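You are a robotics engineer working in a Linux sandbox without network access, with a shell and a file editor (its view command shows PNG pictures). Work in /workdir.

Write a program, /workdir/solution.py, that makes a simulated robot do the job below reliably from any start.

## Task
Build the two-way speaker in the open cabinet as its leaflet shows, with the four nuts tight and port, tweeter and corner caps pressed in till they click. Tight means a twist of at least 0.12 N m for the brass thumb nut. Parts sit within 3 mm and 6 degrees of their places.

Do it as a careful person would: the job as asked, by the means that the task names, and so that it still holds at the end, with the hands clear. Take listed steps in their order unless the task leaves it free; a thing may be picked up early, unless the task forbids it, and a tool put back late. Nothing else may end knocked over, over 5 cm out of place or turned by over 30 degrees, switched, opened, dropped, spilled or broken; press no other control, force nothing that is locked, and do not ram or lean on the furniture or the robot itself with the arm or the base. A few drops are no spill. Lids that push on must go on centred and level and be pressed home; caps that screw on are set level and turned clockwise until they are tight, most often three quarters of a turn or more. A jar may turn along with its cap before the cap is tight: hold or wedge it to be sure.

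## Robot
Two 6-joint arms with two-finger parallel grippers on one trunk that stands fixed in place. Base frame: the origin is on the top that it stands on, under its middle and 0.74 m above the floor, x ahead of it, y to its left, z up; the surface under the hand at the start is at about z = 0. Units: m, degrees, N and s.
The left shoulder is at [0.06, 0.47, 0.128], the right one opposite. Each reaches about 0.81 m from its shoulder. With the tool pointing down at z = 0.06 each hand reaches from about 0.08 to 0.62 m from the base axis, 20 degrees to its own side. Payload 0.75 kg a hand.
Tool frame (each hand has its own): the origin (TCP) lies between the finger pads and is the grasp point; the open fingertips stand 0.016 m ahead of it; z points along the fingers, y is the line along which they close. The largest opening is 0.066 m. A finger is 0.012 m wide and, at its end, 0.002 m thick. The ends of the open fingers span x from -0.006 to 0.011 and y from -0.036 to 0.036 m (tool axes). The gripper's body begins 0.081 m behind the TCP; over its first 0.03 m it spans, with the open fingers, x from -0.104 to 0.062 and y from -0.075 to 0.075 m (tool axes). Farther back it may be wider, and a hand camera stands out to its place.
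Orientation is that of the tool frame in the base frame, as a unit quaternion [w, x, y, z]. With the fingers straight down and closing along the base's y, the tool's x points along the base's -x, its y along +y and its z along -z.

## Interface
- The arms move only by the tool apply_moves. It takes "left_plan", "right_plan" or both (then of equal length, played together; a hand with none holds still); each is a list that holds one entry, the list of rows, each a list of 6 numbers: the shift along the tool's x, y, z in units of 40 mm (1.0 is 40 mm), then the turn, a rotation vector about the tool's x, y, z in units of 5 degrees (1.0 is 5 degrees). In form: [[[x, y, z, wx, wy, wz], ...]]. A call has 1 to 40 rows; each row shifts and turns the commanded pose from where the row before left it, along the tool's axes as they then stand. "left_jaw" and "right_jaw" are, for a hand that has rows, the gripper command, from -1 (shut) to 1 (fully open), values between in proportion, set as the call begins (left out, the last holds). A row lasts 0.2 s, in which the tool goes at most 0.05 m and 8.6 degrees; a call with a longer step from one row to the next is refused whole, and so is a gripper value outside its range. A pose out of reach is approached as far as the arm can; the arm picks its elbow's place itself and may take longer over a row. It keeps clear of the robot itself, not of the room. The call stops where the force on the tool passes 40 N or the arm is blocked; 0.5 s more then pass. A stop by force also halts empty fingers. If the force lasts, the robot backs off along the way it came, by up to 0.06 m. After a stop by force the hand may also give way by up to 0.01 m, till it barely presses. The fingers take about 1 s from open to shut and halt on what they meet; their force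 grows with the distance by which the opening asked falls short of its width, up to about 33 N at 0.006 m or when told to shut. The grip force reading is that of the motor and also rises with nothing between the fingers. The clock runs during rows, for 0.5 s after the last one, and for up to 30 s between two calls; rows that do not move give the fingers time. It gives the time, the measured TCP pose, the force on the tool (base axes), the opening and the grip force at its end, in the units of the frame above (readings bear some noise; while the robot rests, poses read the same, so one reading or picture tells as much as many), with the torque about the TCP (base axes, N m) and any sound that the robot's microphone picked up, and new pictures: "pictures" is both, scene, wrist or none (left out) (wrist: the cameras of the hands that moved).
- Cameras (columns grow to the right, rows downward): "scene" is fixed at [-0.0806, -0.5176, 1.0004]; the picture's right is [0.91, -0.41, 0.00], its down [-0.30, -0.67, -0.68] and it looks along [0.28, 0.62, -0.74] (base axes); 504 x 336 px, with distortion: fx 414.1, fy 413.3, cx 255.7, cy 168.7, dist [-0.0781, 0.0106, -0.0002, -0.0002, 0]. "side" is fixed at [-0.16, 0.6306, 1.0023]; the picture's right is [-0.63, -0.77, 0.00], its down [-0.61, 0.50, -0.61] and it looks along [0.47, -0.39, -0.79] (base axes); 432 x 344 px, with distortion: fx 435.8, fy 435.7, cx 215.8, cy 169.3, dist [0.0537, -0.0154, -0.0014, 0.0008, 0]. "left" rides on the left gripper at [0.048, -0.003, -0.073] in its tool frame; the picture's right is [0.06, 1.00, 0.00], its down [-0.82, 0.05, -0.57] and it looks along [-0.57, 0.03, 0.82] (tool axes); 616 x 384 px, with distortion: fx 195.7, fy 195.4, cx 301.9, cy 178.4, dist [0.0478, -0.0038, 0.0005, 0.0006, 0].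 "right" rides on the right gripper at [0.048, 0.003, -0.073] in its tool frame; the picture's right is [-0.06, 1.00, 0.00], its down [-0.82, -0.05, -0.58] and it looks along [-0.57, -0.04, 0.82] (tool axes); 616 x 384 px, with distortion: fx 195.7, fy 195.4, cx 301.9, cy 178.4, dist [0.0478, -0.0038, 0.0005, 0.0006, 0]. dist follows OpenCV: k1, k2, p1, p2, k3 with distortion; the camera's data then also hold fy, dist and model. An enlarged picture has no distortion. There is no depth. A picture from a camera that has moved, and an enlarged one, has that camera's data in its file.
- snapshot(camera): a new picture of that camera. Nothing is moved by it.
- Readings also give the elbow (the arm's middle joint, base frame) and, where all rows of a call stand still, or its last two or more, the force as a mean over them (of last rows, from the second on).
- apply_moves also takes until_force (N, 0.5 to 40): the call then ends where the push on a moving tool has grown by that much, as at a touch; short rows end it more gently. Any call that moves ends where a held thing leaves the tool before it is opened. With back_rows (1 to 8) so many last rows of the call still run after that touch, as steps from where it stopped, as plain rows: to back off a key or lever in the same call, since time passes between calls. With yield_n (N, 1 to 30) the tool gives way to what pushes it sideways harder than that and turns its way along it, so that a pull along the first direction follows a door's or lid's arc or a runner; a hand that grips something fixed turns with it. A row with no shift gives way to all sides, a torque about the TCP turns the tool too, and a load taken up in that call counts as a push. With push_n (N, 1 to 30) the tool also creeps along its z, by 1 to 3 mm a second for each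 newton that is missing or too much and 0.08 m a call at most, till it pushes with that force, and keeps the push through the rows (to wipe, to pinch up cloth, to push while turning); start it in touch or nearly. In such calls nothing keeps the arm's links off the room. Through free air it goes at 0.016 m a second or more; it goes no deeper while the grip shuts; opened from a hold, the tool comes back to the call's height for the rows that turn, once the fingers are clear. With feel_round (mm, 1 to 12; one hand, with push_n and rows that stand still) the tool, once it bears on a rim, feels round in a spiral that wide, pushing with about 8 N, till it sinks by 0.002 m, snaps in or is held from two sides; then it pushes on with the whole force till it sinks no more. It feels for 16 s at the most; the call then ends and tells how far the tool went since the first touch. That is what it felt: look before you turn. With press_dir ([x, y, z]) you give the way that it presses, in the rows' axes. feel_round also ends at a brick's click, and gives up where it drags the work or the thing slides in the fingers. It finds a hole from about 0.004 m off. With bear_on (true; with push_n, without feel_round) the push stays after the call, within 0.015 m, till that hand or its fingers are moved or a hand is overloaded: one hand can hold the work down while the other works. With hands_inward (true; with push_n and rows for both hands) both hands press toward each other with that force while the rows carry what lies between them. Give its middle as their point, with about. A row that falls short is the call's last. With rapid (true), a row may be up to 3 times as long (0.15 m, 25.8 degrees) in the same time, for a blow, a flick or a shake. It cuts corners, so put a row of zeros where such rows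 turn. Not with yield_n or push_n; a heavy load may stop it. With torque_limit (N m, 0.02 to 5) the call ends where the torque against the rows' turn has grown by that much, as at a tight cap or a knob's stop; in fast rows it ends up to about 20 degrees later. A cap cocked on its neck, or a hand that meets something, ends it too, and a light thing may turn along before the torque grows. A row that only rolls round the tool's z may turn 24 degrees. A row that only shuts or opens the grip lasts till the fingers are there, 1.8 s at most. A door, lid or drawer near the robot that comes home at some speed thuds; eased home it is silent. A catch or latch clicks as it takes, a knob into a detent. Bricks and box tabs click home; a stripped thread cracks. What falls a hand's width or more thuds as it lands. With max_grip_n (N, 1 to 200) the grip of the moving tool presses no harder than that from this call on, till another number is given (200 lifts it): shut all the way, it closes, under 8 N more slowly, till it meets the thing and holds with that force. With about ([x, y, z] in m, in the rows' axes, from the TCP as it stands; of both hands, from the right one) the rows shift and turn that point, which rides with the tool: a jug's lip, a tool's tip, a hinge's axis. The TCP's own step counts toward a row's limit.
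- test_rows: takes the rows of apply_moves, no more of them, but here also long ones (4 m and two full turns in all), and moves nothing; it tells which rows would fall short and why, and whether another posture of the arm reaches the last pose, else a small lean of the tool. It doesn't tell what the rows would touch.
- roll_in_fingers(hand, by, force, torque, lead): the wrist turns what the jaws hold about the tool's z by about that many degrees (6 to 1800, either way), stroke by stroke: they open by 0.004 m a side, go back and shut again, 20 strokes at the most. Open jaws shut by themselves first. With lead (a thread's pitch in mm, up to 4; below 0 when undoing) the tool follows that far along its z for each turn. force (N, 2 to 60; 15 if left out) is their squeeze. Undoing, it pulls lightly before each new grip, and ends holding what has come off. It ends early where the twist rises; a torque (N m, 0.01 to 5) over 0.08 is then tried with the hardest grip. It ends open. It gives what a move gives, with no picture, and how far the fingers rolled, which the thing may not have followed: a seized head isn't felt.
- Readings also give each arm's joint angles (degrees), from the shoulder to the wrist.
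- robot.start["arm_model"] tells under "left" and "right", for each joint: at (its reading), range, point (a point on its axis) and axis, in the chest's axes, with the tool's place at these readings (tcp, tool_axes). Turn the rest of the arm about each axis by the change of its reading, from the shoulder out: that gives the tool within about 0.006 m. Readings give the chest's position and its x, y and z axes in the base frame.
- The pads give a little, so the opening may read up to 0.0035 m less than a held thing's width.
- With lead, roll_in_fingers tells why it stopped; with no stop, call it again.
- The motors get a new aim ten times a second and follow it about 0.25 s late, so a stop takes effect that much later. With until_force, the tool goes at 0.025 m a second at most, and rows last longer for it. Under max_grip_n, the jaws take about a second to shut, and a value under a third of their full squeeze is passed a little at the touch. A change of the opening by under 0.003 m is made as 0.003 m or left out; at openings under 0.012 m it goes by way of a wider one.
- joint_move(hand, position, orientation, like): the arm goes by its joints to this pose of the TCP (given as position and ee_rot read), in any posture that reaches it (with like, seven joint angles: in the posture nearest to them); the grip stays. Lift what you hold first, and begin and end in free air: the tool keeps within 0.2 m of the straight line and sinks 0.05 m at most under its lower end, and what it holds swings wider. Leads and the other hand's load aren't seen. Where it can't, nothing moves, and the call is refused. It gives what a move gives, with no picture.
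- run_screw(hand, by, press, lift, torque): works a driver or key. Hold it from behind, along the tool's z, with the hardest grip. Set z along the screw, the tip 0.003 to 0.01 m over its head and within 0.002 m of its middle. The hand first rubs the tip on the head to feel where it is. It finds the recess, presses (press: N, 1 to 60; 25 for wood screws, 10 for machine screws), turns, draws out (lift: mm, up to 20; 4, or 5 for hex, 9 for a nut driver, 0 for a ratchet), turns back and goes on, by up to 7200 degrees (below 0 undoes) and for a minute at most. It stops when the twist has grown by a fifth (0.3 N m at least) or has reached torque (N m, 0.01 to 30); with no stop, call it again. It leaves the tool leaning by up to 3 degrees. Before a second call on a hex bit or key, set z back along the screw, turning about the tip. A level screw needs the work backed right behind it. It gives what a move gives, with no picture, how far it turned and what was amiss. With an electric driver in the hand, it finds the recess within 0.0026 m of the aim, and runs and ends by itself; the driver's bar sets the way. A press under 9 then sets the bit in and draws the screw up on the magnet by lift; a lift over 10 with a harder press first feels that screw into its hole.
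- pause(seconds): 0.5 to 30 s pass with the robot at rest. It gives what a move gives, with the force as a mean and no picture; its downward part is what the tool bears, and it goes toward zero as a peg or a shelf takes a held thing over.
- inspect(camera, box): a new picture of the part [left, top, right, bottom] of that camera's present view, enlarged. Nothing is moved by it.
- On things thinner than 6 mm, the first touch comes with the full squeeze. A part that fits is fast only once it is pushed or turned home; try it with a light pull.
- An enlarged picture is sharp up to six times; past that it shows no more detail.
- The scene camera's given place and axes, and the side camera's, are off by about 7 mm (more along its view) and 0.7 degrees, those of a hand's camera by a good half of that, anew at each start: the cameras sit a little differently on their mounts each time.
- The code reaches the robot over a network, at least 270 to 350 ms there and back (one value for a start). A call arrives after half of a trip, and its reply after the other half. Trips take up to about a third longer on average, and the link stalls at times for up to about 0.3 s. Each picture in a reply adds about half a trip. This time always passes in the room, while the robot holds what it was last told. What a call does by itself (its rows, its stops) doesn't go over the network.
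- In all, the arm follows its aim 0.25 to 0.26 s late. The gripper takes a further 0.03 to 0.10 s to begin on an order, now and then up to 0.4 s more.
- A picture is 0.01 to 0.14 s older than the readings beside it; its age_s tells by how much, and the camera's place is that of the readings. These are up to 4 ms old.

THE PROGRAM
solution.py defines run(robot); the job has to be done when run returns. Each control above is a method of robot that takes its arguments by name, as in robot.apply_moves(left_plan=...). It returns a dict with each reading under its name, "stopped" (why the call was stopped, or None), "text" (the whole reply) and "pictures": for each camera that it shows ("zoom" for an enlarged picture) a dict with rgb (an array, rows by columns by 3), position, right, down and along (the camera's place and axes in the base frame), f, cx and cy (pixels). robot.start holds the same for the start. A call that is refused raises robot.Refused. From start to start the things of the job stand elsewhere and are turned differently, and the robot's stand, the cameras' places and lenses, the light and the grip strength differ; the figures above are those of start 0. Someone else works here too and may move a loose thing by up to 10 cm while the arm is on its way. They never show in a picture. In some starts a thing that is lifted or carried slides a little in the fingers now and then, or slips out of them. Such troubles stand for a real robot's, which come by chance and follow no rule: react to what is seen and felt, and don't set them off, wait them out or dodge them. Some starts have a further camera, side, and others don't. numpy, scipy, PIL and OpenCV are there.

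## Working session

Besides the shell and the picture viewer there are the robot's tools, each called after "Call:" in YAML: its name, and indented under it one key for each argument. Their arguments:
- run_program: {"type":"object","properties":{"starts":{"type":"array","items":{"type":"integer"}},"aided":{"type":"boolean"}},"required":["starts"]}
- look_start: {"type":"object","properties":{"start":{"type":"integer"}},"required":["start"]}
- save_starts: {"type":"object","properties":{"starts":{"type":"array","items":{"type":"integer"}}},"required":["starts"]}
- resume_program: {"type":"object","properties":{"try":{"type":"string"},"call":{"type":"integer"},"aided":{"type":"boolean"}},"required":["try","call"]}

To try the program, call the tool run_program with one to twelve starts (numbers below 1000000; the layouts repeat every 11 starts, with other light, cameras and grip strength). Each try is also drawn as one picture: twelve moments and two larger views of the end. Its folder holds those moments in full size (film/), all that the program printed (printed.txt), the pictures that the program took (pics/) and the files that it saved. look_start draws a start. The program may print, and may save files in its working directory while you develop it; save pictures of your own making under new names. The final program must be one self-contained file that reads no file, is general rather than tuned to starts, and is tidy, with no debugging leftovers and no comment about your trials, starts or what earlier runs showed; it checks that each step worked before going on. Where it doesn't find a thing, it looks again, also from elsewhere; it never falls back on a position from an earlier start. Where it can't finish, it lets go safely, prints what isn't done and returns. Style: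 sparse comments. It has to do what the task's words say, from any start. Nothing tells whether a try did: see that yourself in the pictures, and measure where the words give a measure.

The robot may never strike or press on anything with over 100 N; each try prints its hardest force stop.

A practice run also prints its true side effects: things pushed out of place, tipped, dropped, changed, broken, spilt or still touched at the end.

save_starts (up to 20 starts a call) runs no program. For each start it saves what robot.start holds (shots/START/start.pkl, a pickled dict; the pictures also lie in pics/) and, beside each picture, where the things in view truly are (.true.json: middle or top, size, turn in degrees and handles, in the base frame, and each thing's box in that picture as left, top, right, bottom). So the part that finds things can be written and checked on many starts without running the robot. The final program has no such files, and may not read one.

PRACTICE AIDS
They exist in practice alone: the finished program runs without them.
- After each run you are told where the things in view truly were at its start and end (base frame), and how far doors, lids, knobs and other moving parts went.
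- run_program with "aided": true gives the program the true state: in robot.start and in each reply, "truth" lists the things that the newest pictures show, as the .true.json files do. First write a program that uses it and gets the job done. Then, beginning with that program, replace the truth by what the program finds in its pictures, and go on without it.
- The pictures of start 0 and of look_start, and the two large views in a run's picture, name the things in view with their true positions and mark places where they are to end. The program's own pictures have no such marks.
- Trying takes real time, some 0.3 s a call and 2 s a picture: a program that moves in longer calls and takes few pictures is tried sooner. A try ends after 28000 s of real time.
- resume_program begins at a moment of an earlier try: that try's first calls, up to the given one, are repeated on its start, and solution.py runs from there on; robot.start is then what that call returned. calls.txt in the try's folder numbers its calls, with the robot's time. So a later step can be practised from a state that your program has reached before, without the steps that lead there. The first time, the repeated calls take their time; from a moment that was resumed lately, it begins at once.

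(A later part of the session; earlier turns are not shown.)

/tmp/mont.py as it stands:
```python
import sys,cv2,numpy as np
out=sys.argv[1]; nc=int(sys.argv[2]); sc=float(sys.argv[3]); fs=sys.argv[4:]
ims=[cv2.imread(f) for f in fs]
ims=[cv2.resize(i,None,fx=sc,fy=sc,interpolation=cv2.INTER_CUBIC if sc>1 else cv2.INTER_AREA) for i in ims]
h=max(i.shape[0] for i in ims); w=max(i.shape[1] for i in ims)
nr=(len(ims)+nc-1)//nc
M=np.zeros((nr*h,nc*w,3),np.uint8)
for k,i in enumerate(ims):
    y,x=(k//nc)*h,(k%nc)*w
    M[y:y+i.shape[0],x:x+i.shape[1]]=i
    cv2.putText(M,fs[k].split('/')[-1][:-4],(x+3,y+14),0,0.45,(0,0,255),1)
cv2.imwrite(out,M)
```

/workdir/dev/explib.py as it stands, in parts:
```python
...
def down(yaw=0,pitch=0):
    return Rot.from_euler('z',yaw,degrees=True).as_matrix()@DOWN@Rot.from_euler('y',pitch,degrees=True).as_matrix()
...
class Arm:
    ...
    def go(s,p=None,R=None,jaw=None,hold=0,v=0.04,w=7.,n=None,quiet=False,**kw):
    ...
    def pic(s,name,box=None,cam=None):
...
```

```bash
cd /workdir/runs/004_start7; head -70 printed.txt | cut -c1-170; python3 /tmp/mont.py /tmp/m.png 3 1 a0.png a1.png a2.png b[0-3].png b[56].png
```

```text
go [0.33 0.2  0.25] err mm [-0.8  1.3  6.9] deg [-0.57 -0.46 -0.23] F [0.3, -1.5, 3.6] q [44.9  3.9  0.  79.8  0.1 95.7 44.6] None t 1.5 rt 0.8
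time: 1.5
left_position: [0.3292, 0.2013, 0.2569]
left_ee_rot: [0.004, 0.002, 1.0, -0.005]
left_ft_force: [0.3, -1.5, 3.6]
left_moment: [0.15, 0.17, -0.03]
left_opening: 0.066
left_finger_force: 0.0
left_joint angles: [44.9, 3.9, 0.0, 79.8, 0.1, 95.7, 44.6]
left_elbow: [0.116, 0.4141, 0.4233]
right_position: [0.3955, -0.4696, 0.2043]
right_ee_rot: [-0.005, 0.0, 1.0, 0.0]
right_ft_force: [-0.5, 0.7, 0.2]
right_moment: [-0.01, 0.07, 0.03]
right_opening: 0.066
right_finger_force: 0.0
right_joint angles: [0.1, -3.9, 0.0, 99.2, 0.0, 85.4, 0.0]
right_elbow: [0.099, -0.4701, 0.431]
left joints allow a turn about the tool's z of: [220.0, -130.0]
chest position: [0.0002, 0.0001, 0.128]
chest axes: [[1.0, 0.0, 0.0], [0.0, 1.0, 0.0], [0.0, 0.0, 1.0]]
go [0.33 0.2  0.25] err mm [-0.7  0.6  6.2] deg [-0.57 -0.46 -0.34] F [0.2, -0.2, 3.5] q [45.   4.   0.  79.8  0.1 95.6 44.7] None t 3.5 rt 0.9
pic a0 (384, 616, 3) 195.7 301.9 178.4 rt 0.7
taken
go [0.331 0.2   0.25 ] err mm [-1.6  0.3  5. ] deg [-0.46 -0.34 -0.34] F [-0.5, 0.9, 2.5] q [45.   4.1  0.  79.8  0.1 95.6 44.7] None t 5.6 rt 0.6
go [0.332 0.2   0.25 ] err mm [-2.3  0.   4. ] deg [-0.34 -0.23 -0.34] F [-1.7, 1.8, 0.4] q [45.   4.3  0.  79.8  0.1 95.6 44.7] None t 6.6 rt 0.7
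go [0.333 0.2   0.25 ] err mm [-2.7  0.1  2.7] deg [-0.23 -0.11 -0.23] F [-3.5, 2.6, -0.9] q [44.9  4.4  0.  79.8  0.1 95.5 44.7] None t 7.7 rt 0.6
go [0.334 0.2   0.25 ] err mm [-3.3  0.4  2.3] deg [-0.23 -0.11 -0.23] F [-2.9, 2.9, -0.3] q [44.8  4.5  0.  79.8  0.1 95.5 44.6] None t 8.9 rt 0.6
go [0.335 0.2   0.25 ] err mm [-3.2  0.4  0.7] deg [ 0.    0.11 -0.23] F [-4.4, 5.9, -4.7] q [44.7  4.8  0.  79.8  0.1 95.5 44.5] None t 9.9 rt 0.6
go [0.336 0.2   0.25 ] err mm [-4.2  0.4  0.7] deg [ 0.    0.11 -0.23] F [-6.5, 4.8, -3.5] q [44.7  4.8  0.  79.8  0.1 95.5 44.5] None t 10.9 rt 0.6
go [0.335 0.2   0.25 ] err mm [-2.8  0.8  0.8] deg [ 0.    0.11 -0.23] F [-5.4, 4.4, -3.7] q [44.6  4.8  0.  79.8  0.1 95.5 44.4] None t 12.0 rt 0.7
go [0.334 0.2   0.25 ] err mm [-1.8  0.7  0.9] deg [ 0.    0.11 -0.23] F [-2.0, 1.8, 0.3] q [44.6  4.8  0.  79.7  0.1 95.5 44.4] None t 13.1 rt 0.6
go [0.333 0.2   0.25 ] err mm [-0.9  0.6  0.9] deg [ 0.    0.11 -0.23] F [-0.9, 1.0, 0.3] q [44.6  4.8  0.  79.7  0.1 95.5 44.4] None t 14.1 rt 0.6
go [0.332 0.2   0.25 ] err mm [-0.2  0.   0.9] deg [-0.11  0.   -0.23] F [2.4, -3.1, 4.1] q [44.7  4.8  0.  79.7  0.1 95.5 44.5] None t 15.2 rt 0.6
go [0.331 0.2   0.25 ] err mm [ 0.5 -0.3  0.8] deg [-0.11  0.   -0.23] F [2.1, -1.5, 2.2] q [44.8  4.8  0.  79.7  0.1 95.5 44.6] None t 16.2 rt 0.6
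go [0.33 0.2  0.25] err mm [ 0.3 -0.8 -0.3] deg [ 0.11  0.11 -0.23] F [3.4, -2.1, 3.0] q [45.   4.8  0.  79.9  0.1 95.4 44.7] None t 17.2 rt 0.7
go [0.33  0.201 0.25 ] err mm [ 0.  -1.6 -0.9] deg [ 0.11  0.23 -0.34] F [2.7, -4.2, 4.1] q [45.   4.8  0.  80.1  0.1 95.4 44.7] None t 18.3 rt 0.6
go [0.33  0.202 0.25 ] err mm [-0.5 -2.2 -2. ] deg [ 0.23  0.34 -0.34] F [3.8, -4.8, 3.1] q [45.   4.8  0.  80.3  0.1 95.4 44.7] None t 19.3 rt 0.6
go [0.33  0.203 0.25 ] err mm [ 0.  -2.5 -2.5] deg [ 0.34  0.46 -0.23] F [3.5, -3.8, 3.9] q [44.9  4.8  0.  80.4  0.1 95.4 44.7] None t 20.4 rt 0.6
go [0.33  0.204 0.25 ] err mm [ 0.4 -3.2 -2.5] deg [ 0.34  0.46 -0.23] F [4.6, -4.6, 1.9] q [44.8  4.8  0.  80.4  0.1 95.3 44.6] None t 21.4 rt 0.6
go [0.33  0.205 0.25 ] err mm [ 0.1 -3.3 -4.6] deg [ 0.46  0.57 -0.23] F [5.2, -4.7, 4.1] q [44.7  4.8  0.  80.7  0.1 95.3 44.5] None t 22.5 rt 0.8
go [0.33  0.206 0.25 ] err mm [ 0.8 -3.1 -4.9] deg [ 0.57  0.69 -0.23] F [4.9, -4.8, 4.0] q [44.6  4.8  0.  80.8  0.1 95.3 44.3] None t 23.5 rt 0.6
go [0.33  0.205 0.25 ] err mm [ 0.8 -2.1 -5. ] deg [ 0.57  0.69 -0.23] F [2.1, -3.0, 2.3] q [44.6  4.8  0.  80.8  0.1 95.3 44.3] None t 24.6 rt 0.6
go [0.33  0.204 0.25 ] err mm [ 0.8 -1.1 -5. ] deg [ 0.57  0.69 -0.23] F [4.6, -3.6, 3.3] q [44.6  4.8  0.  80.8  0.1 95.3 44.3] None t 25.6 rt 0.6
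go [0.33  0.203 0.25 ] err mm [ 0.7 -0.1 -5. ] deg [ 0.57  0.69 -0.23] F [2.0, -2.7, 0.6] q [44.6  4.8  0.  80.8  0.1 95.3 44.3] None t 26.6 rt 0.6
go [0.33  0.202 0.25 ] err mm [ 0.3  0.4 -5. ] deg [ 0.57  0.69 -0.23] F [0.7, -0.6, -0.9] q [44.7  4.8  0.  80.8  0.1 95.3 44.4] None t 27.6 rt 0.7
go [0.33  0.201 0.25 ] err mm [-0.4  0.6 -4.8] deg [ 0.57  0.69 -0.23] F [-0.6, 1.6, -3.5] q [44.8  4.8  0.  80.8  0.1 95.3 44.6] None t 28.8 rt 0.7
go [0.33 0.2  0.25] err mm [-0.6  1.4 -4.8] deg [ 0.57  0.69 -0.23] F [-1.1, 2.5, -3.3] q [44.9  4.8  0.  80.8  0.1 95.3 44.6] None t 29.9 rt 0.6
go [0.33  0.2   0.251] err mm [-0.8  0.4 -5.2] deg [ 0.46  0.46 -0.34] F [-3.3, 2.4, -4.2] q [45.   4.8  0.  80.7  0.1 95.3 44.7] None t 30.9 rt 0.5
go [0.33  0.2   0.252] err mm [-0.4  0.3 -5.3] deg [ 0.34  0.46 -0.34] F [-3.0, 2.1, -4.8] q [45.   4.8  0.  80.5  0.1 95.3 44.7] None t 31.9 rt 0.5
go [0.33  0.2   0.253] err mm [-0.6  0.6 -5. ] deg [ 0.34  0.46 -0.34] F [-3.2, 1.7, -3.9] q [45.   4.8  0.  80.3  0.1 95.5 44.7] None t 33.0 rt 0.7
go [0.33  0.2   0.254] err mm [-0.5  0.5 -4.5] deg [ 0.34  0.46 -0.34] F [-2.6, 3.7, -3.7] q [45.   4.8  0.  80.   0.1 95.8 44.7] None t 34.0 rt 0.6
go [0.33  0.2   0.255] err mm [-0.6  0.6 -4.6] deg [ 0.34  0.46 -0.34] F [-2.7, 3.3, -4.5] q [45.   4.8  0.  79.9  0.1 95.9 44.7] None t 35.0 rt 0.5
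go [0.33  0.2   0.256] err mm [-0.5  0.5 -5.2] deg [ 0.34  0.46 -0.34] F [-3.0, 2.8, -4.3] q [45.   4.8  0.  79.7  0.1 96.  44.7] None t 36.1 rt 0.5
go [0.33  0.2   0.255] err mm [-0.4  0.5 -4.2] deg [ 0.34  0.46 -0.34] F [-3.4, 3.0, -3.5] q [45.   4.8  0.  79.7  0.1 96.  44.7] None t 37.2 rt 0.5
go [0.33  0.2   0.254] err mm [-0.4  0.5 -3.2] deg [ 0.34  0.46 -0.34] F [-0.7, 1.9, -2.1] q [45.   4.8  0.  79.7  0.1 96.  44.7] None t 38.2 rt 0.7
go [0.33  0.2   0.253] err mm [-0.4  0.5 -2.2] deg [ 0.34  0.46 -0.34] F [1.0, -1.0, 0.7] q [45.   4.8  0.  79.7  0.1 96.  44.7] None t 39.4 rt 0.6
go [0.33  0.2   0.252] err mm [ 0.   0.  -1.2] deg [ 0.23  0.34 -0.34] F [2.0, -2.2, 1.8] q [45.   4.8  0.  79.7  0.1 95.9 44.7] None t 40.4 rt 0.5
go [0.33  0.2   0.251] err mm [ 0.3 -0.5  0. ] deg [ 0.11  0.23 -0.34] F [2.1, -2.2, 3.1] q [45.   4.8  0.  79.7  0.1 95.7 44.7] None t 41.5 rt 0.5
go [0.33 0.2  0.25] err mm [ 0.5 -0.6  0.4] deg [ 0.    0.11 -0.34] F [4.3, -2.2, 4.4] q [45.   4.8  0.  79.8  0.1 95.5 44.7] None t 42.5 rt 0.6
pic a1 (385, 616, 3) 556.9 286.1 492.1 rt 0.8
pic a2 (385, 616, 3) 756.6 315.3 301.4 rt 0.6
pic a3 (385, 616, 3) 203.8 303.3 179.9 rt 0.7
go [0.4 0.2 0.2] err mm [-5.1  0.4  0.9] deg [ 0.11  0.34 -0.23] F [-5.7, 5.5, -2.7] q [38.8 14.1  0.  76.5  0.1 89.6 38.6] None t 45.5 rt 0.9
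pic b0 (384, 616, 3) 195.7 301.9 178.4 rt 0.7
go [0.4 0.2 0.2] err mm [-1.3  0.7  0.7] deg [ 0.09 -0.55 -0.13] F [-8.5, 5.2, -4.4] q [ 33.6  26.6   0.   59.7  11.3 109.9  35.8] None t 47.5 rt 0.9
pic b1 (384, 616, 3) 195.7 301.9 178.4 rt 0.8
go [0.4 0.2 0.2] err mm [ 1.5 -2.2 -9.4] deg [0.81 1.47 0.03] F [5.5, -5.4, 1.3] q [ 44.7   6.6   0.   90.9 -14.4  70.4  48. ] None t 50.1 rt 1.3
pic b2 (384, 616, 3) 195.7 301.9 178.4 rt 0.8
go [0.335 0.2   0.2  ] err mm [ 1.6 -2.8 -7.5] deg [ 0.97  0.49 -0.65] F [4.9, -5.6, 2.5] q [ 44.8   6.5   0.   88.7  -0.3  85.7 134.2] None t 54.2 rt 2.0
```

View /tmp/m.png

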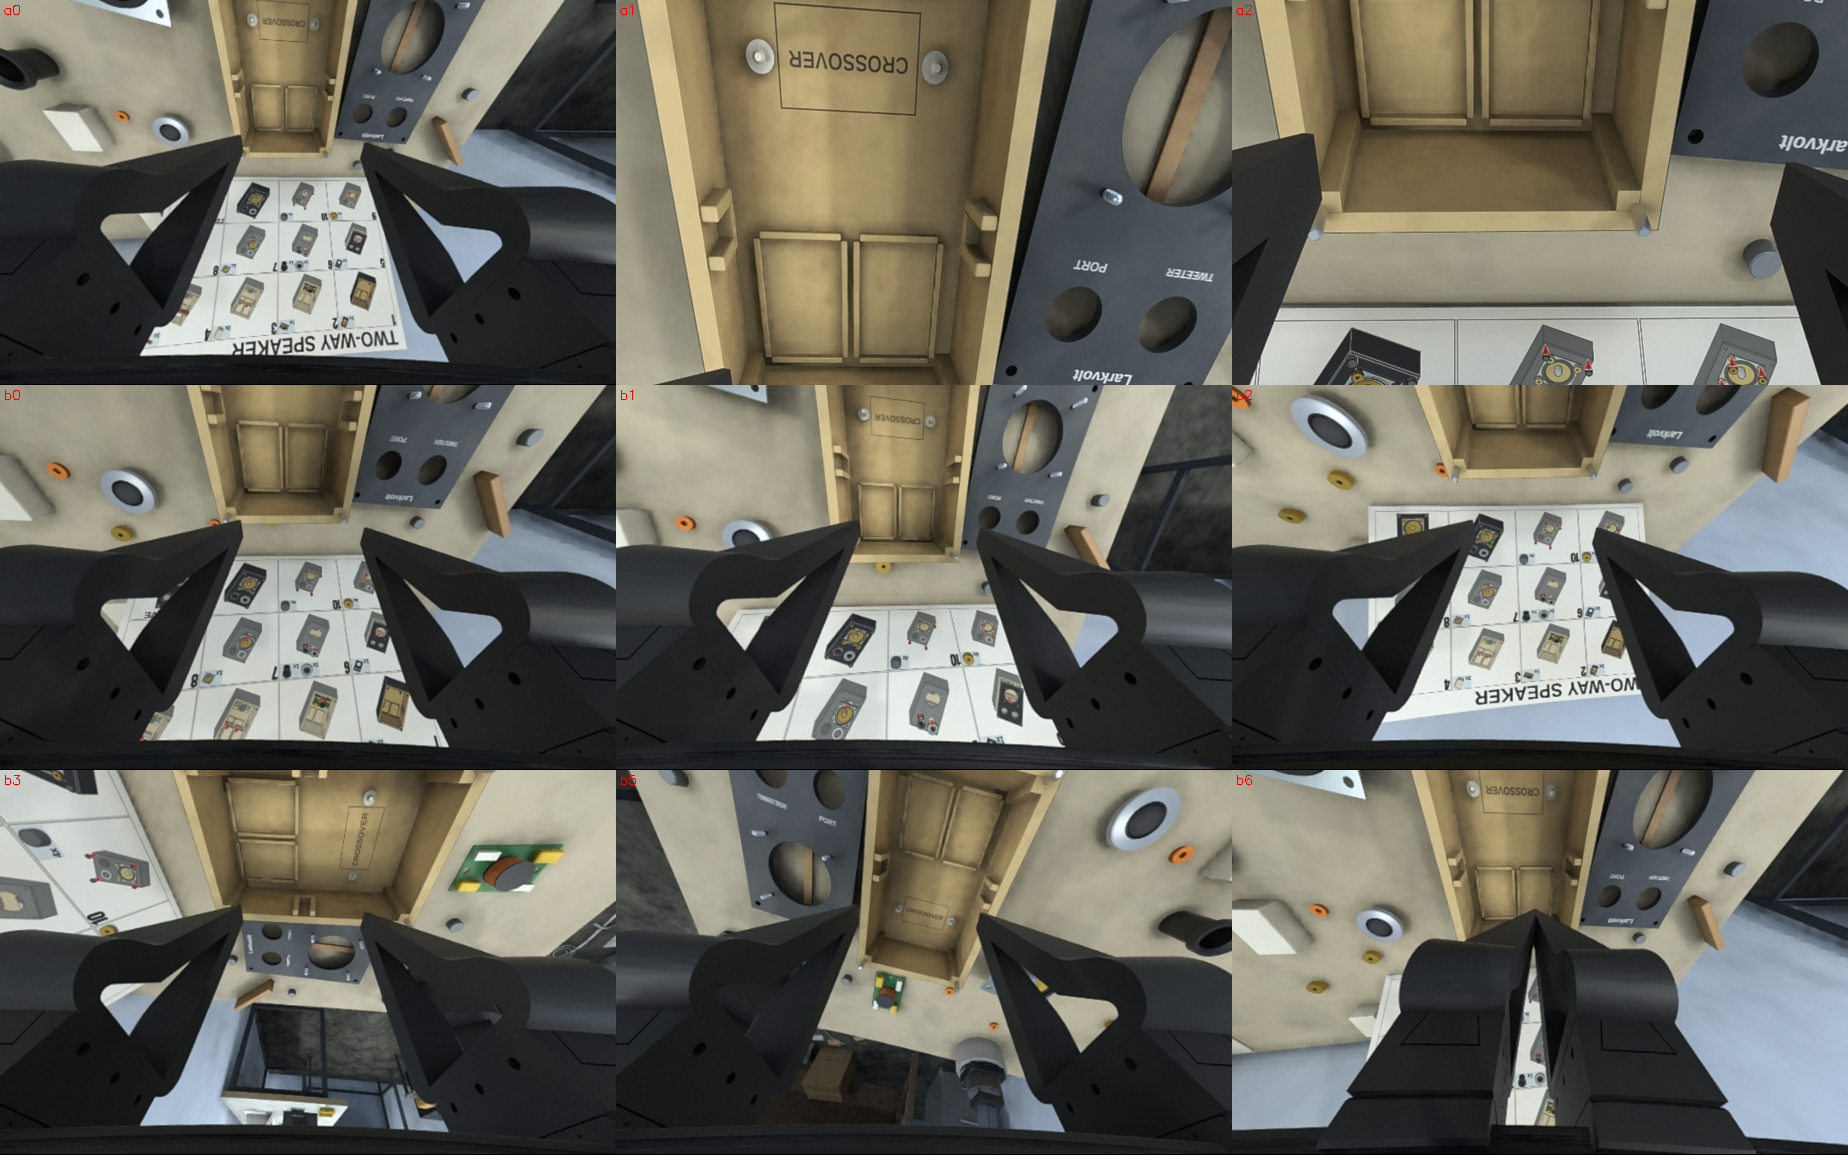

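```bash
cd /workdir; cat >> dev/explib.py <<'E'
def proj(p,P):
    Rc=np.array([p['right'],p['down'],p['along']]); X=Rc@(np.array(P)-p['position']); x=X[:2]/X[2]
    k=p.get('dist',[0,0]); r2=x@x; x=x*(1+k[0]*r2+k[1]*r2*r2)
    return np.array([p['f']*x[0]+p['cx'],p['f']*x[1]+p['cy']])
def zoom_at(A,name,P,w=154):
    p=A.robot.snapshot(camera=A.side)['pictures'][A.side]
    u,v=proj(p,P); h=w*384/616
    u=np.clip(u,w/2,616-w/2); v=np.clip(v,h/2,384-h/2)
    A.pic(name,[int(u-w/2),int(v-h/2),int(u+w/2),int(v+h/2)])
def aim(A,P,yaw,pitch,d,back=0.0):
    R=down(yaw,pitch)
    A.go(np.array(P)-R[:,2]*d-R[:,0]*back,R)
E
cat > dev/e2.py <<'E'
def run(robot):
    L=Arm(robot,'left'); Rr=Arm(robot,'right')
    C=np.array([0.335,0.198,0.08])
    for i,(dx,dy,z,yaw,pit) in enumerate([(0,0,0.26,0,25),(0.0,0,0.2,0,20),(0.03,0,0.16,0,10),(-0.06,0,0.16,0,10),(0,0.02,0.2,90,20),(0,0.0,0.16,90,0),(0,0,0.2,-90,20),(0,0,0.16,-90,0),(0,0,0.2,-180,20),(0,0,0.16,-180,0),(-0.04,0.04,0.2,-135,15),(0,0,0.2,-45,15)]):
        L.go([C[0]+dx,C[1]+dy,z],down(yaw,pit)); L.pic(f'cab{i}'); L.pic(f'cab{i}z',[170,0,440,168])
        if i==2: L.pic('cabs1',[160,0,300,88]); L.pic('cabs2',[310,0,450,88])
        if i==3: L.pic('cabs3',[220,0,380,100])
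        if i==5: L.pic('cabs4',[240,100,360,176]);L.pic('cabs4b',[240,150,360,226])
    B=np.array([0.336,0.366,0.02])
    for i,(dx,dy,z,yaw,pit) in enumerate([(0,0,0.2,0,20),(0.04,0,0.12,0,10),(-0.04,0,0.12,0,10),(0,0.02,0.15,-90,10),(0,0.0,0.15,-180,10),(0,0.0,0.15,-90,0),(0,0.0,0.17,60,10)]):
        L.go([B[0]+dx,B[1]+dy,z],down(yaw,pit)); L.pic(f'baf{i}'); L.pic(f'baf{i}z',[170,0,440,168])
    L.go([0.3,0.35,0.22],down(-90))
    P=[0.108,0.225,0.01]
    aim(L,[0.108,0.225,0.04],-90,0,0.05); L.pic('xo0'); zoom_at(L,'xo0z',P,200)
    aim(L,[0.108,0.225,0.04],-180,15,0.05); L.pic('xo1'); zoom_at(L,'xo1z',P,200)
    P=[0.119,0.305,0.007]
    aim(L,[0.119,0.305,0.04],-120,0,0.02); L.pic('cap0'); zoom_at(L,'cap0z',P,120)
    L.go([0.15,0.2,0.2],down(-90))
    P=[0.151,0.115,0.003]
    aim(L,P,-90,0,0.045); L.pic('wash0'); zoom_at(L,'wash0z',P,120)
    L.go([0.15,0.15,0.2],down(-90))
    P=[0.248,0.034,0.04]
    aim(L,P,-90,15,0.09); L.pic('woof0'); zoom_at(L,'woof0z',P,240)
    L.go([0.15,0.10,0.07],down(-40,-10)); L.pic('woof1'); zoom_at(L,'woof1z',P,200)
    L.go([0.2,0.2,0.25],down(-60))
    Rr.go([0.35,-0.2,0.2],down(45))
    P=[0.357,-0.113,0.03]
    aim(Rr,P,45,10,0.06); Rr.pic('port0'); zoom_at(Rr,'port0z',P,160)
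    Rr.go([0.32,-0.17,0.07],down(60,-15)); Rr.pic('port1'); zoom_at(Rr,'port1z',P,160)
    Rr.go([0.35,-0.15,0.15],down(45))
    P=[0.439,0.018,0.014]
    aim(Rr,P,60,-20,0.07); Rr.pic('tw0'); zoom_at(Rr,'tw0z',P,160)
    P=[0.5,-0.023,0.006]
    aim(Rr,P,60,-20,0.07); Rr.pic('nut0'); zoom_at(Rr,'nut0z',P,110)
    P=[0.441,-0.107,0.02]
    aim(Rr,P,45,0,0.07); Rr.pic('blk0'); zoom_at(Rr,'blk0z',P,200)
E
cat dev/explib.py dev/e2.py > solution.py
```

```text
(no output)
```

Call:
run_program:
  starts: [7]

```text
start 7: the program ran to its end; ended at 127 s after 112 calls; force stops 0; side effects: none; picture: runs/005_start7/film.png
truly, at the start (base frame, m): open speaker cabinet middle [0.335, 0.198, 0.049], turned -89.0 degrees; crossover board middle [0.108, 0.225, 0.013], turned -178.0 degrees; wooden brace middle [0.448, 0.514, 0.015], turned -135.0 degrees; damping block middle [0.65, -0.077, 0.015], turned 93.0 degrees; damping block middle [0.441, -0.107, 0.015], turned -91.0 degrees; speaker baffle middle [0.336, 0.366, 0.026], turned -94.0 degrees; square woofer middle [0.248, 0.034, 0.028], turned 82.0 degrees; orange washer middle [0.093, 0.004, 0.003], turned -88.0 degrees; orange washer middle [0.423, -0.053, 0.003], turned -139.0 degrees; orange washer middle [0.486, 0.099, 0.003], turned 165.0 degrees; orange washer middle [0.151, 0.115, 0.003], turned 144.0 degrees; port tube middle [0.357, -0.113, 0.024], turned -92.0 degrees; dome tweeter middle [0.439, 0.018, 0.014], turned -104.0 degrees; brass thumb nut middle [0.559, -0.126, 0.006], turned 18.0 degrees; grey corner cap middle [0.119, 0.305, 0.007], turned -10.0 degrees; brass thumb nut middle [0.5, -0.023, 0.006], turned 180.0 degrees
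truly, at the end (base frame, m): open speaker cabinet middle [0.335, 0.198, 0.049], turned -89.0 degrees; crossover board middle [0.108, 0.225, 0.013], turned -178.0 degrees; wooden brace middle [0.448, 0.514, 0.015], turned -135.0 degrees; damping block middle [0.65, -0.077, 0.015], turned 93.0 degrees; damping block middle [0.441, -0.107, 0.015], turned -91.0 degrees; speaker baffle middle [0.336, 0.366, 0.026], turned -94.0 degrees; square woofer middle [0.248, 0.034, 0.028], turned 82.0 degrees; orange washer middle [0.093, 0.004, 0.003], turned -88.0 degrees; orange washer middle [0.423, -0.053, 0.003], turned -139.0 degrees; orange washer middle [0.486, 0.099, 0.003], turned 165.0 degrees; orange washer middle [0.151, 0.115, 0.003], turned 144.0 degrees; port tube middle [0.357, -0.113, 0.024], turned -92.0 degrees; dome tweeter middle [0.439, 0.018, 0.014], turned -104.0 degrees; brass thumb nut middle [0.559, -0.126, 0.006], turned 18.0 degrees; grey corner cap middle [0.119, 0.305, 0.007], turned -10.0 degrees; brass thumb nut middle [0.5, -0.023, 0.006], turned 180.0 degrees
0
pic wash0 (384, 616, 3) 195.7 301.9 178.4 rt 0.6
pic wash0z (385, 616, 3) 1008.5 317.7 402.1 rt 0.6
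go [0.15 0.15 0.2 ] err mm [ -1.3   0.1 -12.4] deg [ 1.7  -0.24 -0.32] F [-0.8, 0.1, -4.4] q [ 74.9  -3.6   0.  102.   -0.6  83.2 -15.4] None t 97.0 rt 1.0
go [0.248  0.0107 0.1269] err mm [-1.6  0.7 -0.4] deg [ 0.03 -0.22 -0.19] F [-4.2, 11.3, -2.4] q [ 70.1  41.5   0.   47.4  -5.6 105.3 -21. ] None t 98.8 rt 1.1
pic woof0 (384, 616, 3) 195.7 301.9 178.4 rt 0.6
pic woof0z (385, 616, 3) 510.8 305.4 369.6 rt 0.6
go [0.15 0.1  0.07] err mm [ 2.2  0.3 -7.5] deg [ 1.56 -0.09 -0.25] F [1.1, -7.0, -0.8] q [ 79.5   8.4   0.  112.9  -8.4  52.8  43.7] None t 102.8 rt 1.5
pic woof1 (384, 616, 3) 195.7 301.9 178.4 rt 0.6
pic woof1z (385, 616, 3) 610.1 292.8 -18.8 rt 0.6
go [0.2  0.2  0.25] err mm [ -1.3  -1.9 -10. ] deg [ 1.38 -0.13 -0.  ] F [-1.3, -0.7, -3.0] q [63.5 -9.4  0.  98.3 -0.8 92.4  3.4] None t 106.5 rt 1.3
go [ 0.35 -0.2   0.2 ] err mm [-1.2 -3.6 -0.1] deg [-0.68 -0.16 -0.33] F [-4.7, -4.2, -3.9] q [43.   6.7  0.  87.  -0.6 86.6 -1.6] None t 108.7 rt 1.4
go [ 0.3644 -0.1056  0.0891] err mm [ 0.7 -3.2  0.1] deg [-0.75 -0.5  -0.08] F [-6.0, -7.1, -1.3] q [49.8 33.3  0.  68.3  0.  88.7  4.9] None t 110.4 rt 0.9
pic port0 (384, 616, 3) 195.7 301.9 178.4 rt 0.6
pic port0z (385, 616, 3) 759.3 292.5 393.6 rt 0.6
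go [ 0.32 -0.17  0.07] err mm [ 1.  -0.8 -9. ] deg [-2.16  0.23 -0.07] F [4.9, 5.7, -1.2] q [ 47.9   7.8   0.  114.8   2.7  44.5 -14. ] None t 113.8 rt 1.1
pic port1 (384, 616, 3) 195.7 301.9 178.4 rt 0.8
pic port1z (385, 616, 3) 756.6 303.9 102.0 rt 0.5
go [ 0.35 -0.15  0.15] err mm [ 0.1 -2.8 -1.2] deg [-0.59 -0.37  0.18] F [-5.3, -5.4, -2.0] q [47.9 15.1  0.  85.2 -0.7 80.   2.8] None t 117.0 rt 1.2
go [ 0.427  -0.0027  0.0798] err mm [ 0.7 -6.2 -2.9] deg [-1.31 -0.11 -0.46] F [-5.3, -7.2, -0.5] q [50.7 38.   0.  63.8  2.5 59.3 -9.9] None t 118.9 rt 1.1
pic tw0 (384, 616, 3) 195.7 301.9 178.4 rt 0.7
pic tw0z (385, 616, 3) 759.7 285.0 390.0 rt 0.7
go [ 0.488  -0.0437  0.0718] err mm [-0.8 -1.4 -1. ] deg [-0.79 -0.38 -0.23] F [-8.3, -7.4, -1.1] q [ 43.3  41.3   0.   59.2   5.4  60.6 -18.6] None t 121.7 rt 0.8
pic nut0 (384, 616, 3) 195.7 301.9 178.4 rt 0.6
pic nut0z (385, 616, 3) 1100.7 307.7 504.8 rt 0.7
go [ 0.441 -0.107  0.09 ] err mm [  3.1  -0.3 -19.2] deg [-1.48  0.88  0.03] F [9.0, 8.6, -1.5] q [43.5 39.9  0.  59.5 -0.5 82.2 -1.4] None t 124.9 rt 1.1
pic blk0 (384, 616, 3) 195.7 301.9 178.4 rt 0.6
pic blk0z (385, 616, 3) 609.6 298.8 342.6 rt 0.5
```

```bash
cd /workdir/runs/005_start7; python3 /tmp/mont.py /tmp/m.png 3 1 xo0z.png xo1z.png cap0z.png wash0z.png woof0z.png woof1z.png port0z.png port1z.png tw0z.png nut0z.png blk0z.png cabs1.png
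```

```text
(no output)
```

View /tmp/m.png

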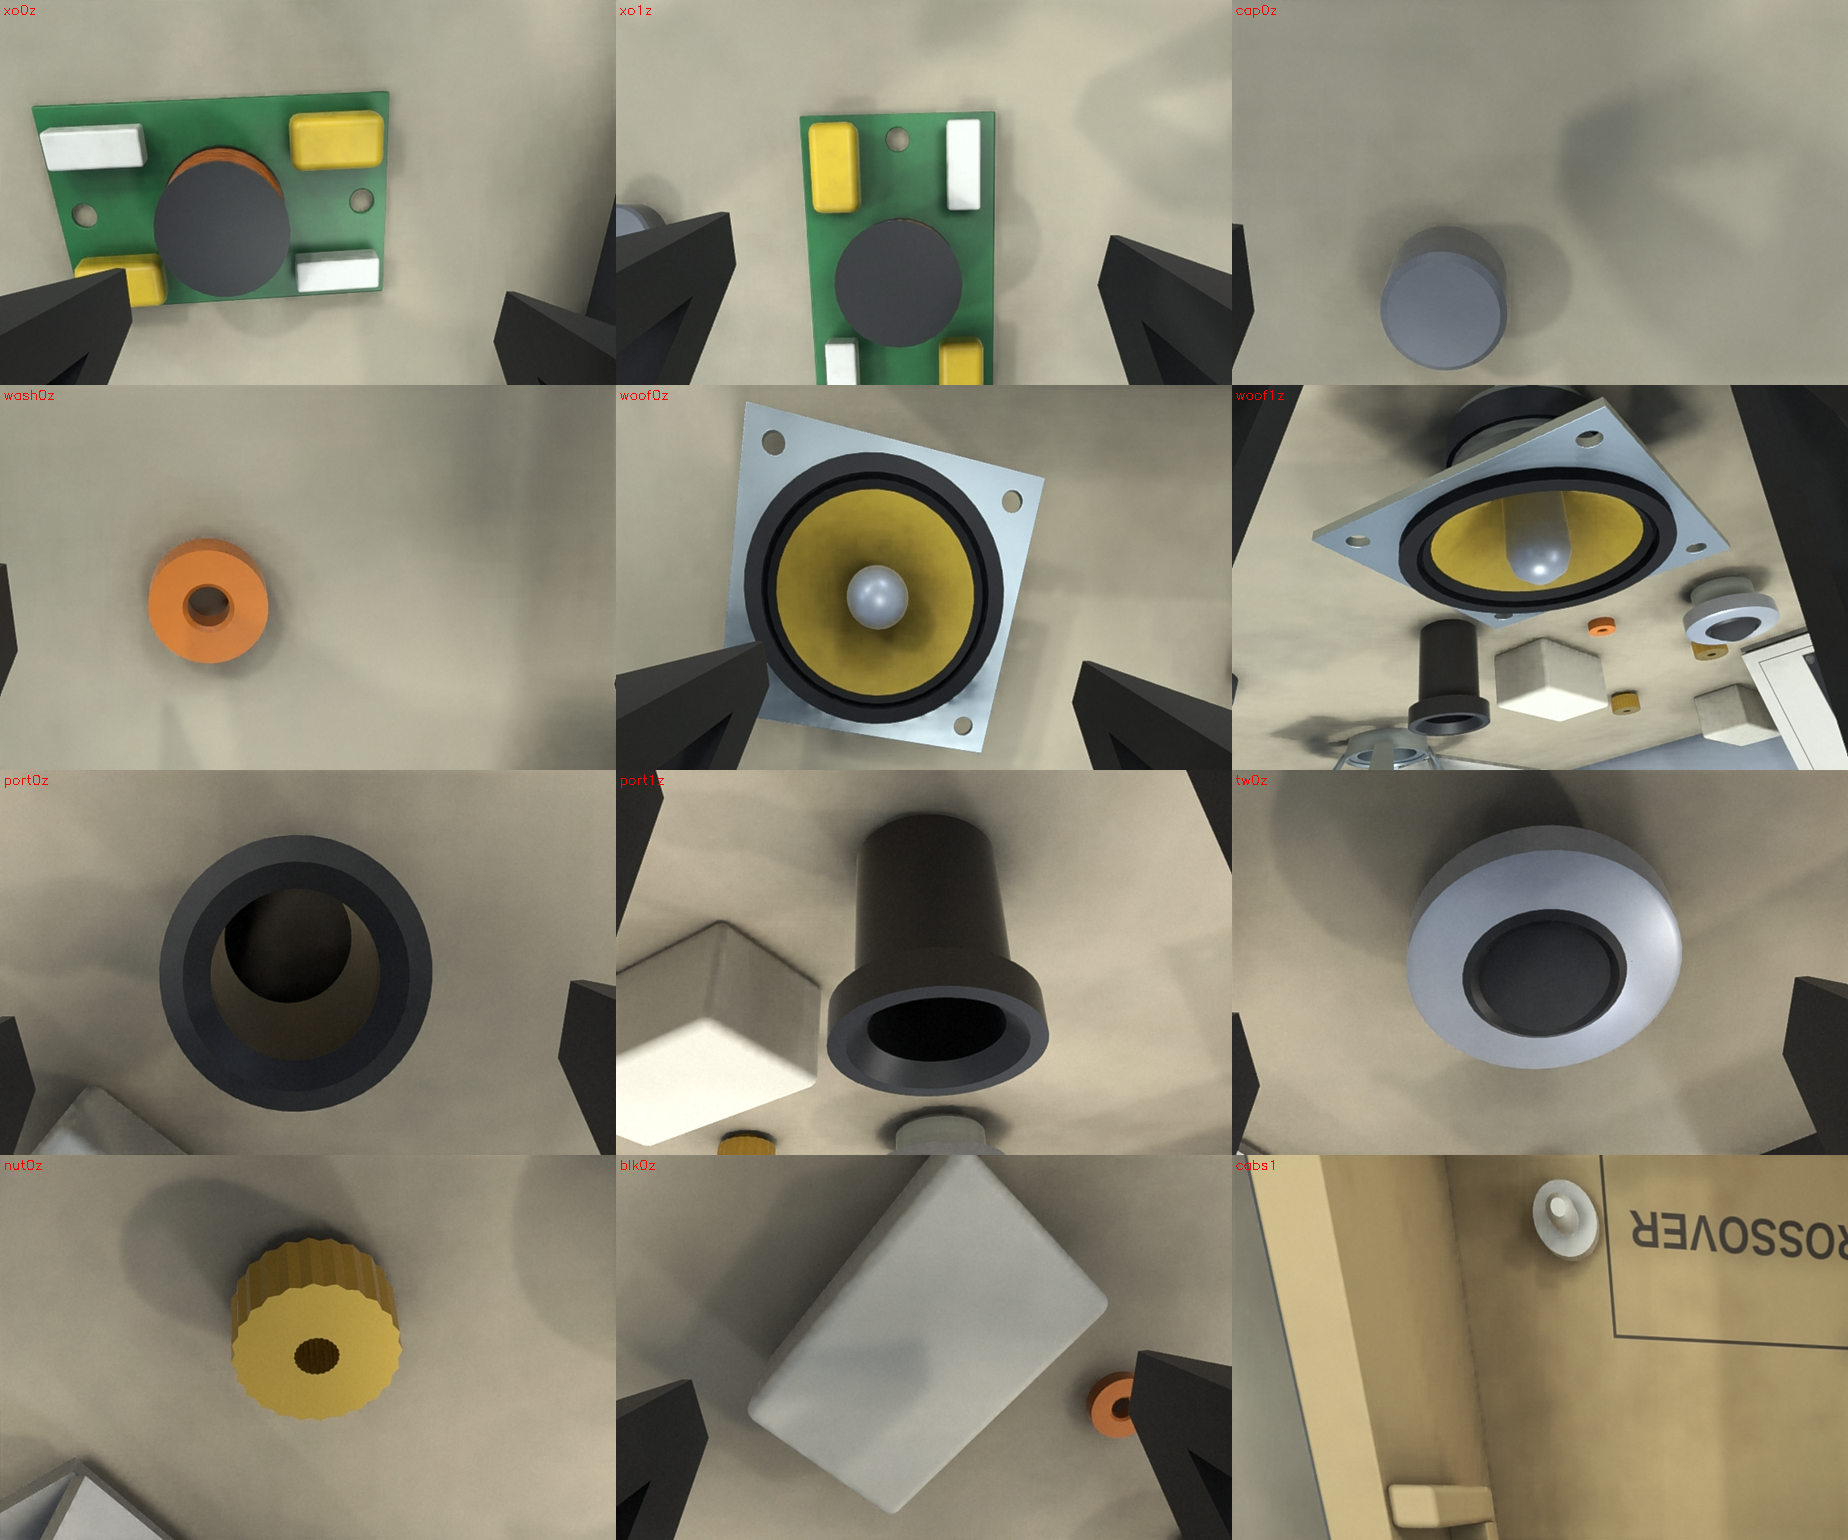

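```bash
cd /workdir/runs/005_start7; python3 /tmp/mont.py /tmp/m.png 3 1 cab0z.png cab1.png cab4.png cab5.png cabs4.png cab10.png baf0z.png baf3.png baf2.png
```

```text
(no output)
```

View /tmp/m.png

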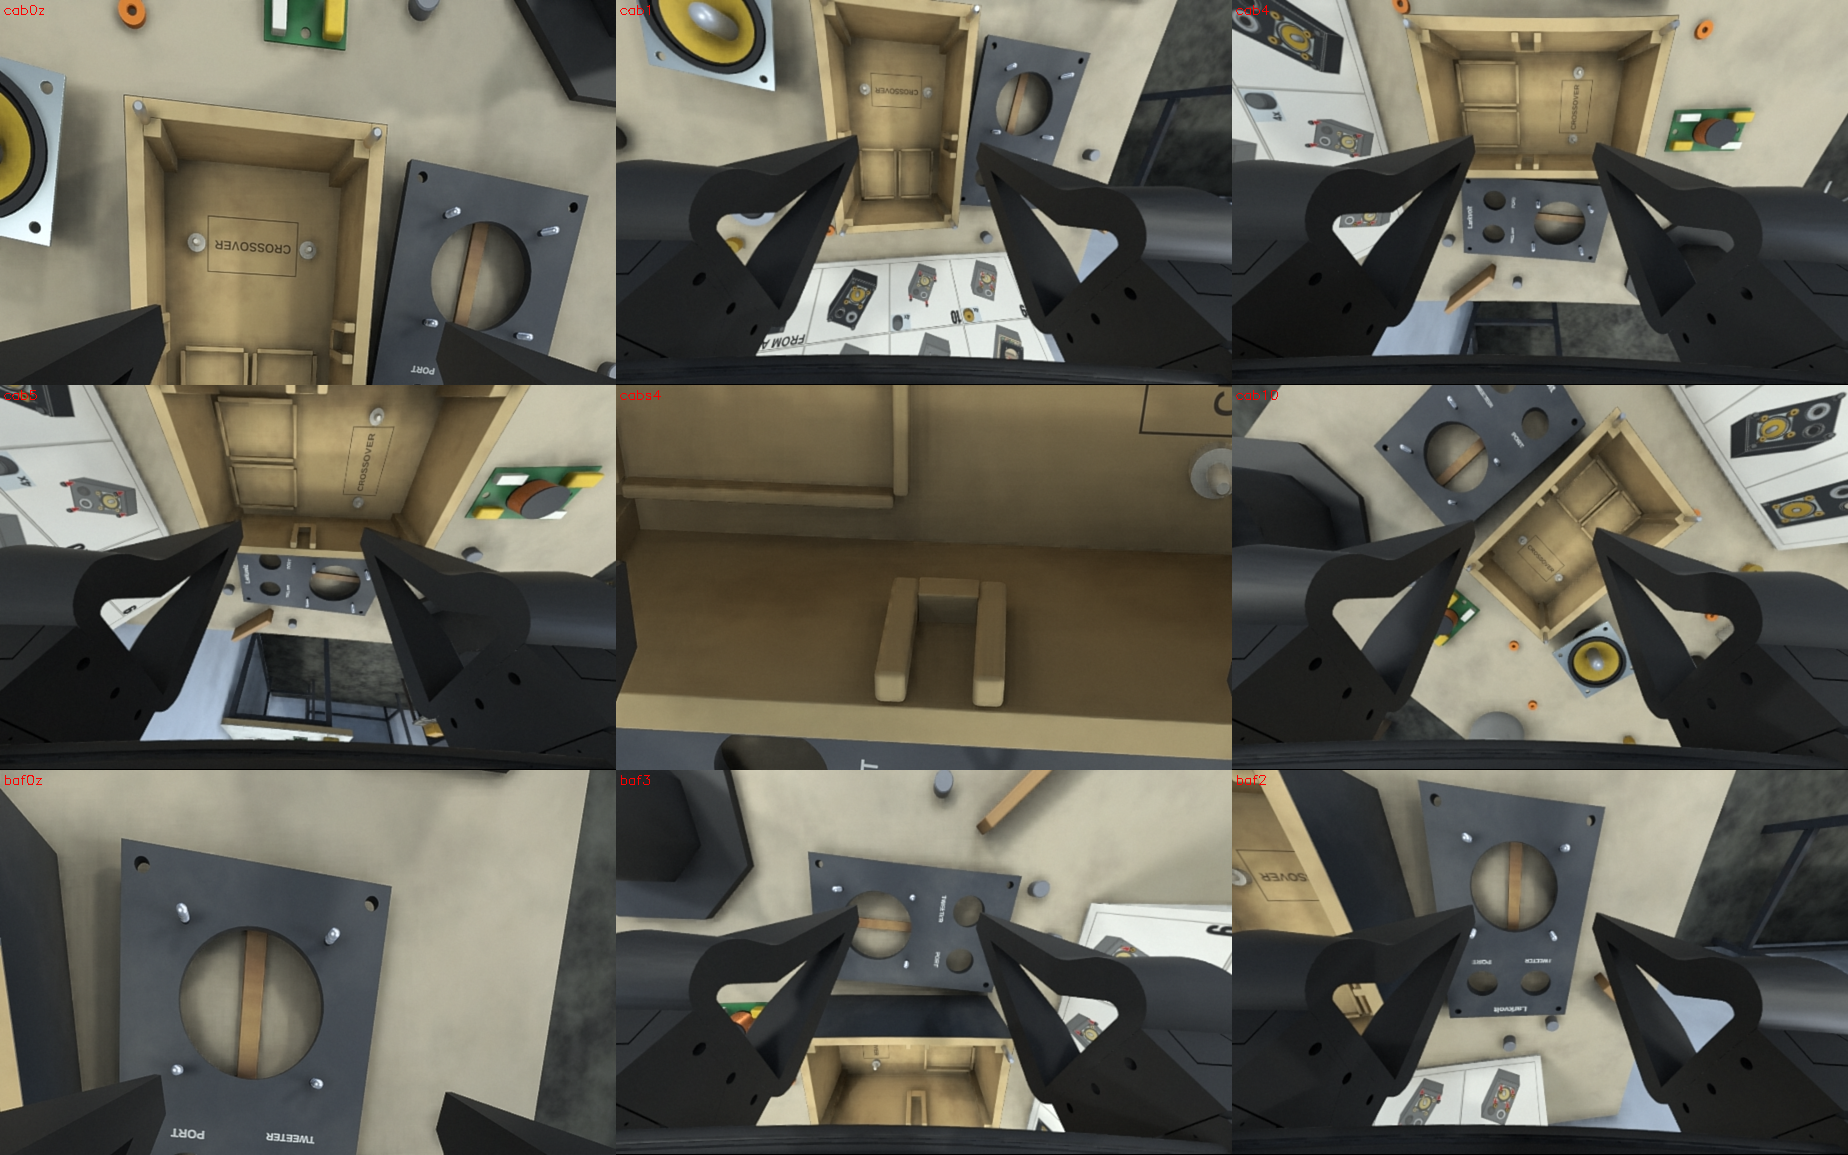

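```bash
cd /workdir; cat > dev/v0.py <<'E'
import numpy as np, cv2, pickle
from scipy.spatial.transform import Rotation as Rot
np.set_printoptions(precision=4, suppress=True, linewidth=200)
def pose(R=None,p=(0,0,0)):
    T=np.eye(4); T[:3,3]=p
    if R is not None: T[:3,:3]=R
    return T
def rot(v): return Rot.from_rotvec(v).as_matrix()
def rz(d): return rot([0,0,np.radians(d)])
def inv(T): return pose(T[:3,:3].T,-T[:3,:3].T@T[:3,3])
def app(T,P): return P@T[:3,:3].T+T[:3,3]
class View:
    def __init__(s,p):
        s.rgb=p['rgb']; s.img=p['rgb'].astype(np.float32)
        s.f=np.array([p['f'],p.get('fy',p['f'])]); s.c=np.array([p['cx'],p['cy']],float)
        s.k=np.array(p.get('dist',np.zeros(5)),float)
        U,_,V=np.linalg.svd(np.array([p['right'],p['down'],p['along']]).T)
        s.T=pose(U@V,p['position']); s.h,s.w=s.rgb.shape[:2]
    def px(s,X):
        z=np.maximum(X[...,2],1e-3); x=X[...,0]/z; y=X[...,1]/z; r=np.minimum(x*x+y*y,6); k=s.k
        g=1+k[0]*r+k[1]*r*r
        return np.stack([x*g+2*k[2]*x*y+k[3]*(r+2*x*x),y*g+k[2]*(r+2*y*y)+2*k[3]*x*y],-1)*s.f+s.c
    def ray(s,uv):
        uv=np.asarray(uv,float); x=(uv-s.c)/s.f
        for _ in range(8):
            X=np.concatenate([x,np.ones(x.shape[:-1]+(1,))],-1); x=x+(uv-s.px(X))/s.f*0.85
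        return np.concatenate([x,np.ones(x.shape[:-1]+(1,))],-1)
def load(f):
    d=pickle.load(open(f,'rb')); v=View(d['pic']); v.r=d['r']; v.side=d['side']; v.truth=d.get('truth'); return v
def ortho(v,T,z,x0,x1,y0,y1,res,grid=0.01,plane='z'):
    xs=np.arange(x0,x1,res); ys=np.arange(y1,y0,-res); X,Y=np.meshgrid(xs,ys); Z=np.full_like(X,z)
    P=np.stack({'z':[X,Y,Z],'x':[Z,X,Y],'y':[X,Z,Y]}[plane],-1)
    uv=v.px(app(T,P)).astype(np.float32)
    im=cv2.remap(v.rgb,uv[...,0],uv[...,1],cv2.INTER_CUBIC)[:,:,::-1].copy()
    if grid:
        ov=im.copy()
        for g in np.arange(np.ceil(x0/grid),x1/grid):
            u=int(round((g*grid-x0)/res)); cv2.line(ov,(u,0),(u,im.shape[0]),(255,0,0),1); cv2.putText(im,str(int(round(g*grid*1000))),(u-8,10),0,0.33,(0,0,255),1); cv2.putText(ov,str(int(round(g*grid*1000))),(u-8,10),0,0.33,(0,0,255),1)
        for g in np.arange(np.ceil(y0/grid),y1/grid):
            u=int(round((y1-g*grid)/res)); cv2.line(ov,(0,u),(im.shape[1],u),(255,0,0),1); cv2.putText(im,str(int(round(g*grid*1000))),(0,u+3),0,0.33,(0,0,255),1); cv2.putText(ov,str(int(round(g*grid*1000))),(0,u+3),0,0.33,(0,0,255),1)
        im=cv2.addWeighted(im,0.75,ov,0.25,0)
    return im
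E
cat > /tmp/t.py <<'E'
import sys; sys.path.insert(0,'/workdir/dev')
from v0 import *
D='/workdir/runs/005_start7/'
Tc=pose(rz(-89),[0.335,0.198,0])
ims=[]
for i in range(12):
    v=load(D+f'cab{i}.pkl'); im=v.rgb[:,:,::-1].copy()
    T=inv(v.T)@Tc
    c=np.array([[-.07,-.11,.08],[.07,-.11,.08],[.07,.11,.08],[-.07,.11,.08],[-.07,-.11,.08]])
    P=np.concatenate([np.linspace(c[k],c[k+1],40) for k in range(4)])
    for u in v.px(app(T,P)): cv2.circle(im,(int(u[0]),int(u[1])),1,(0,0,255),-1)
    ims.append(im[:250,100:520])
cv2.imwrite('/tmp/m.png',np.vstack([np.hstack(ims[i*4:i*4+4]) for i in range(3)]))
E
python3 /tmp/t.py
```

```text
(no output)
```

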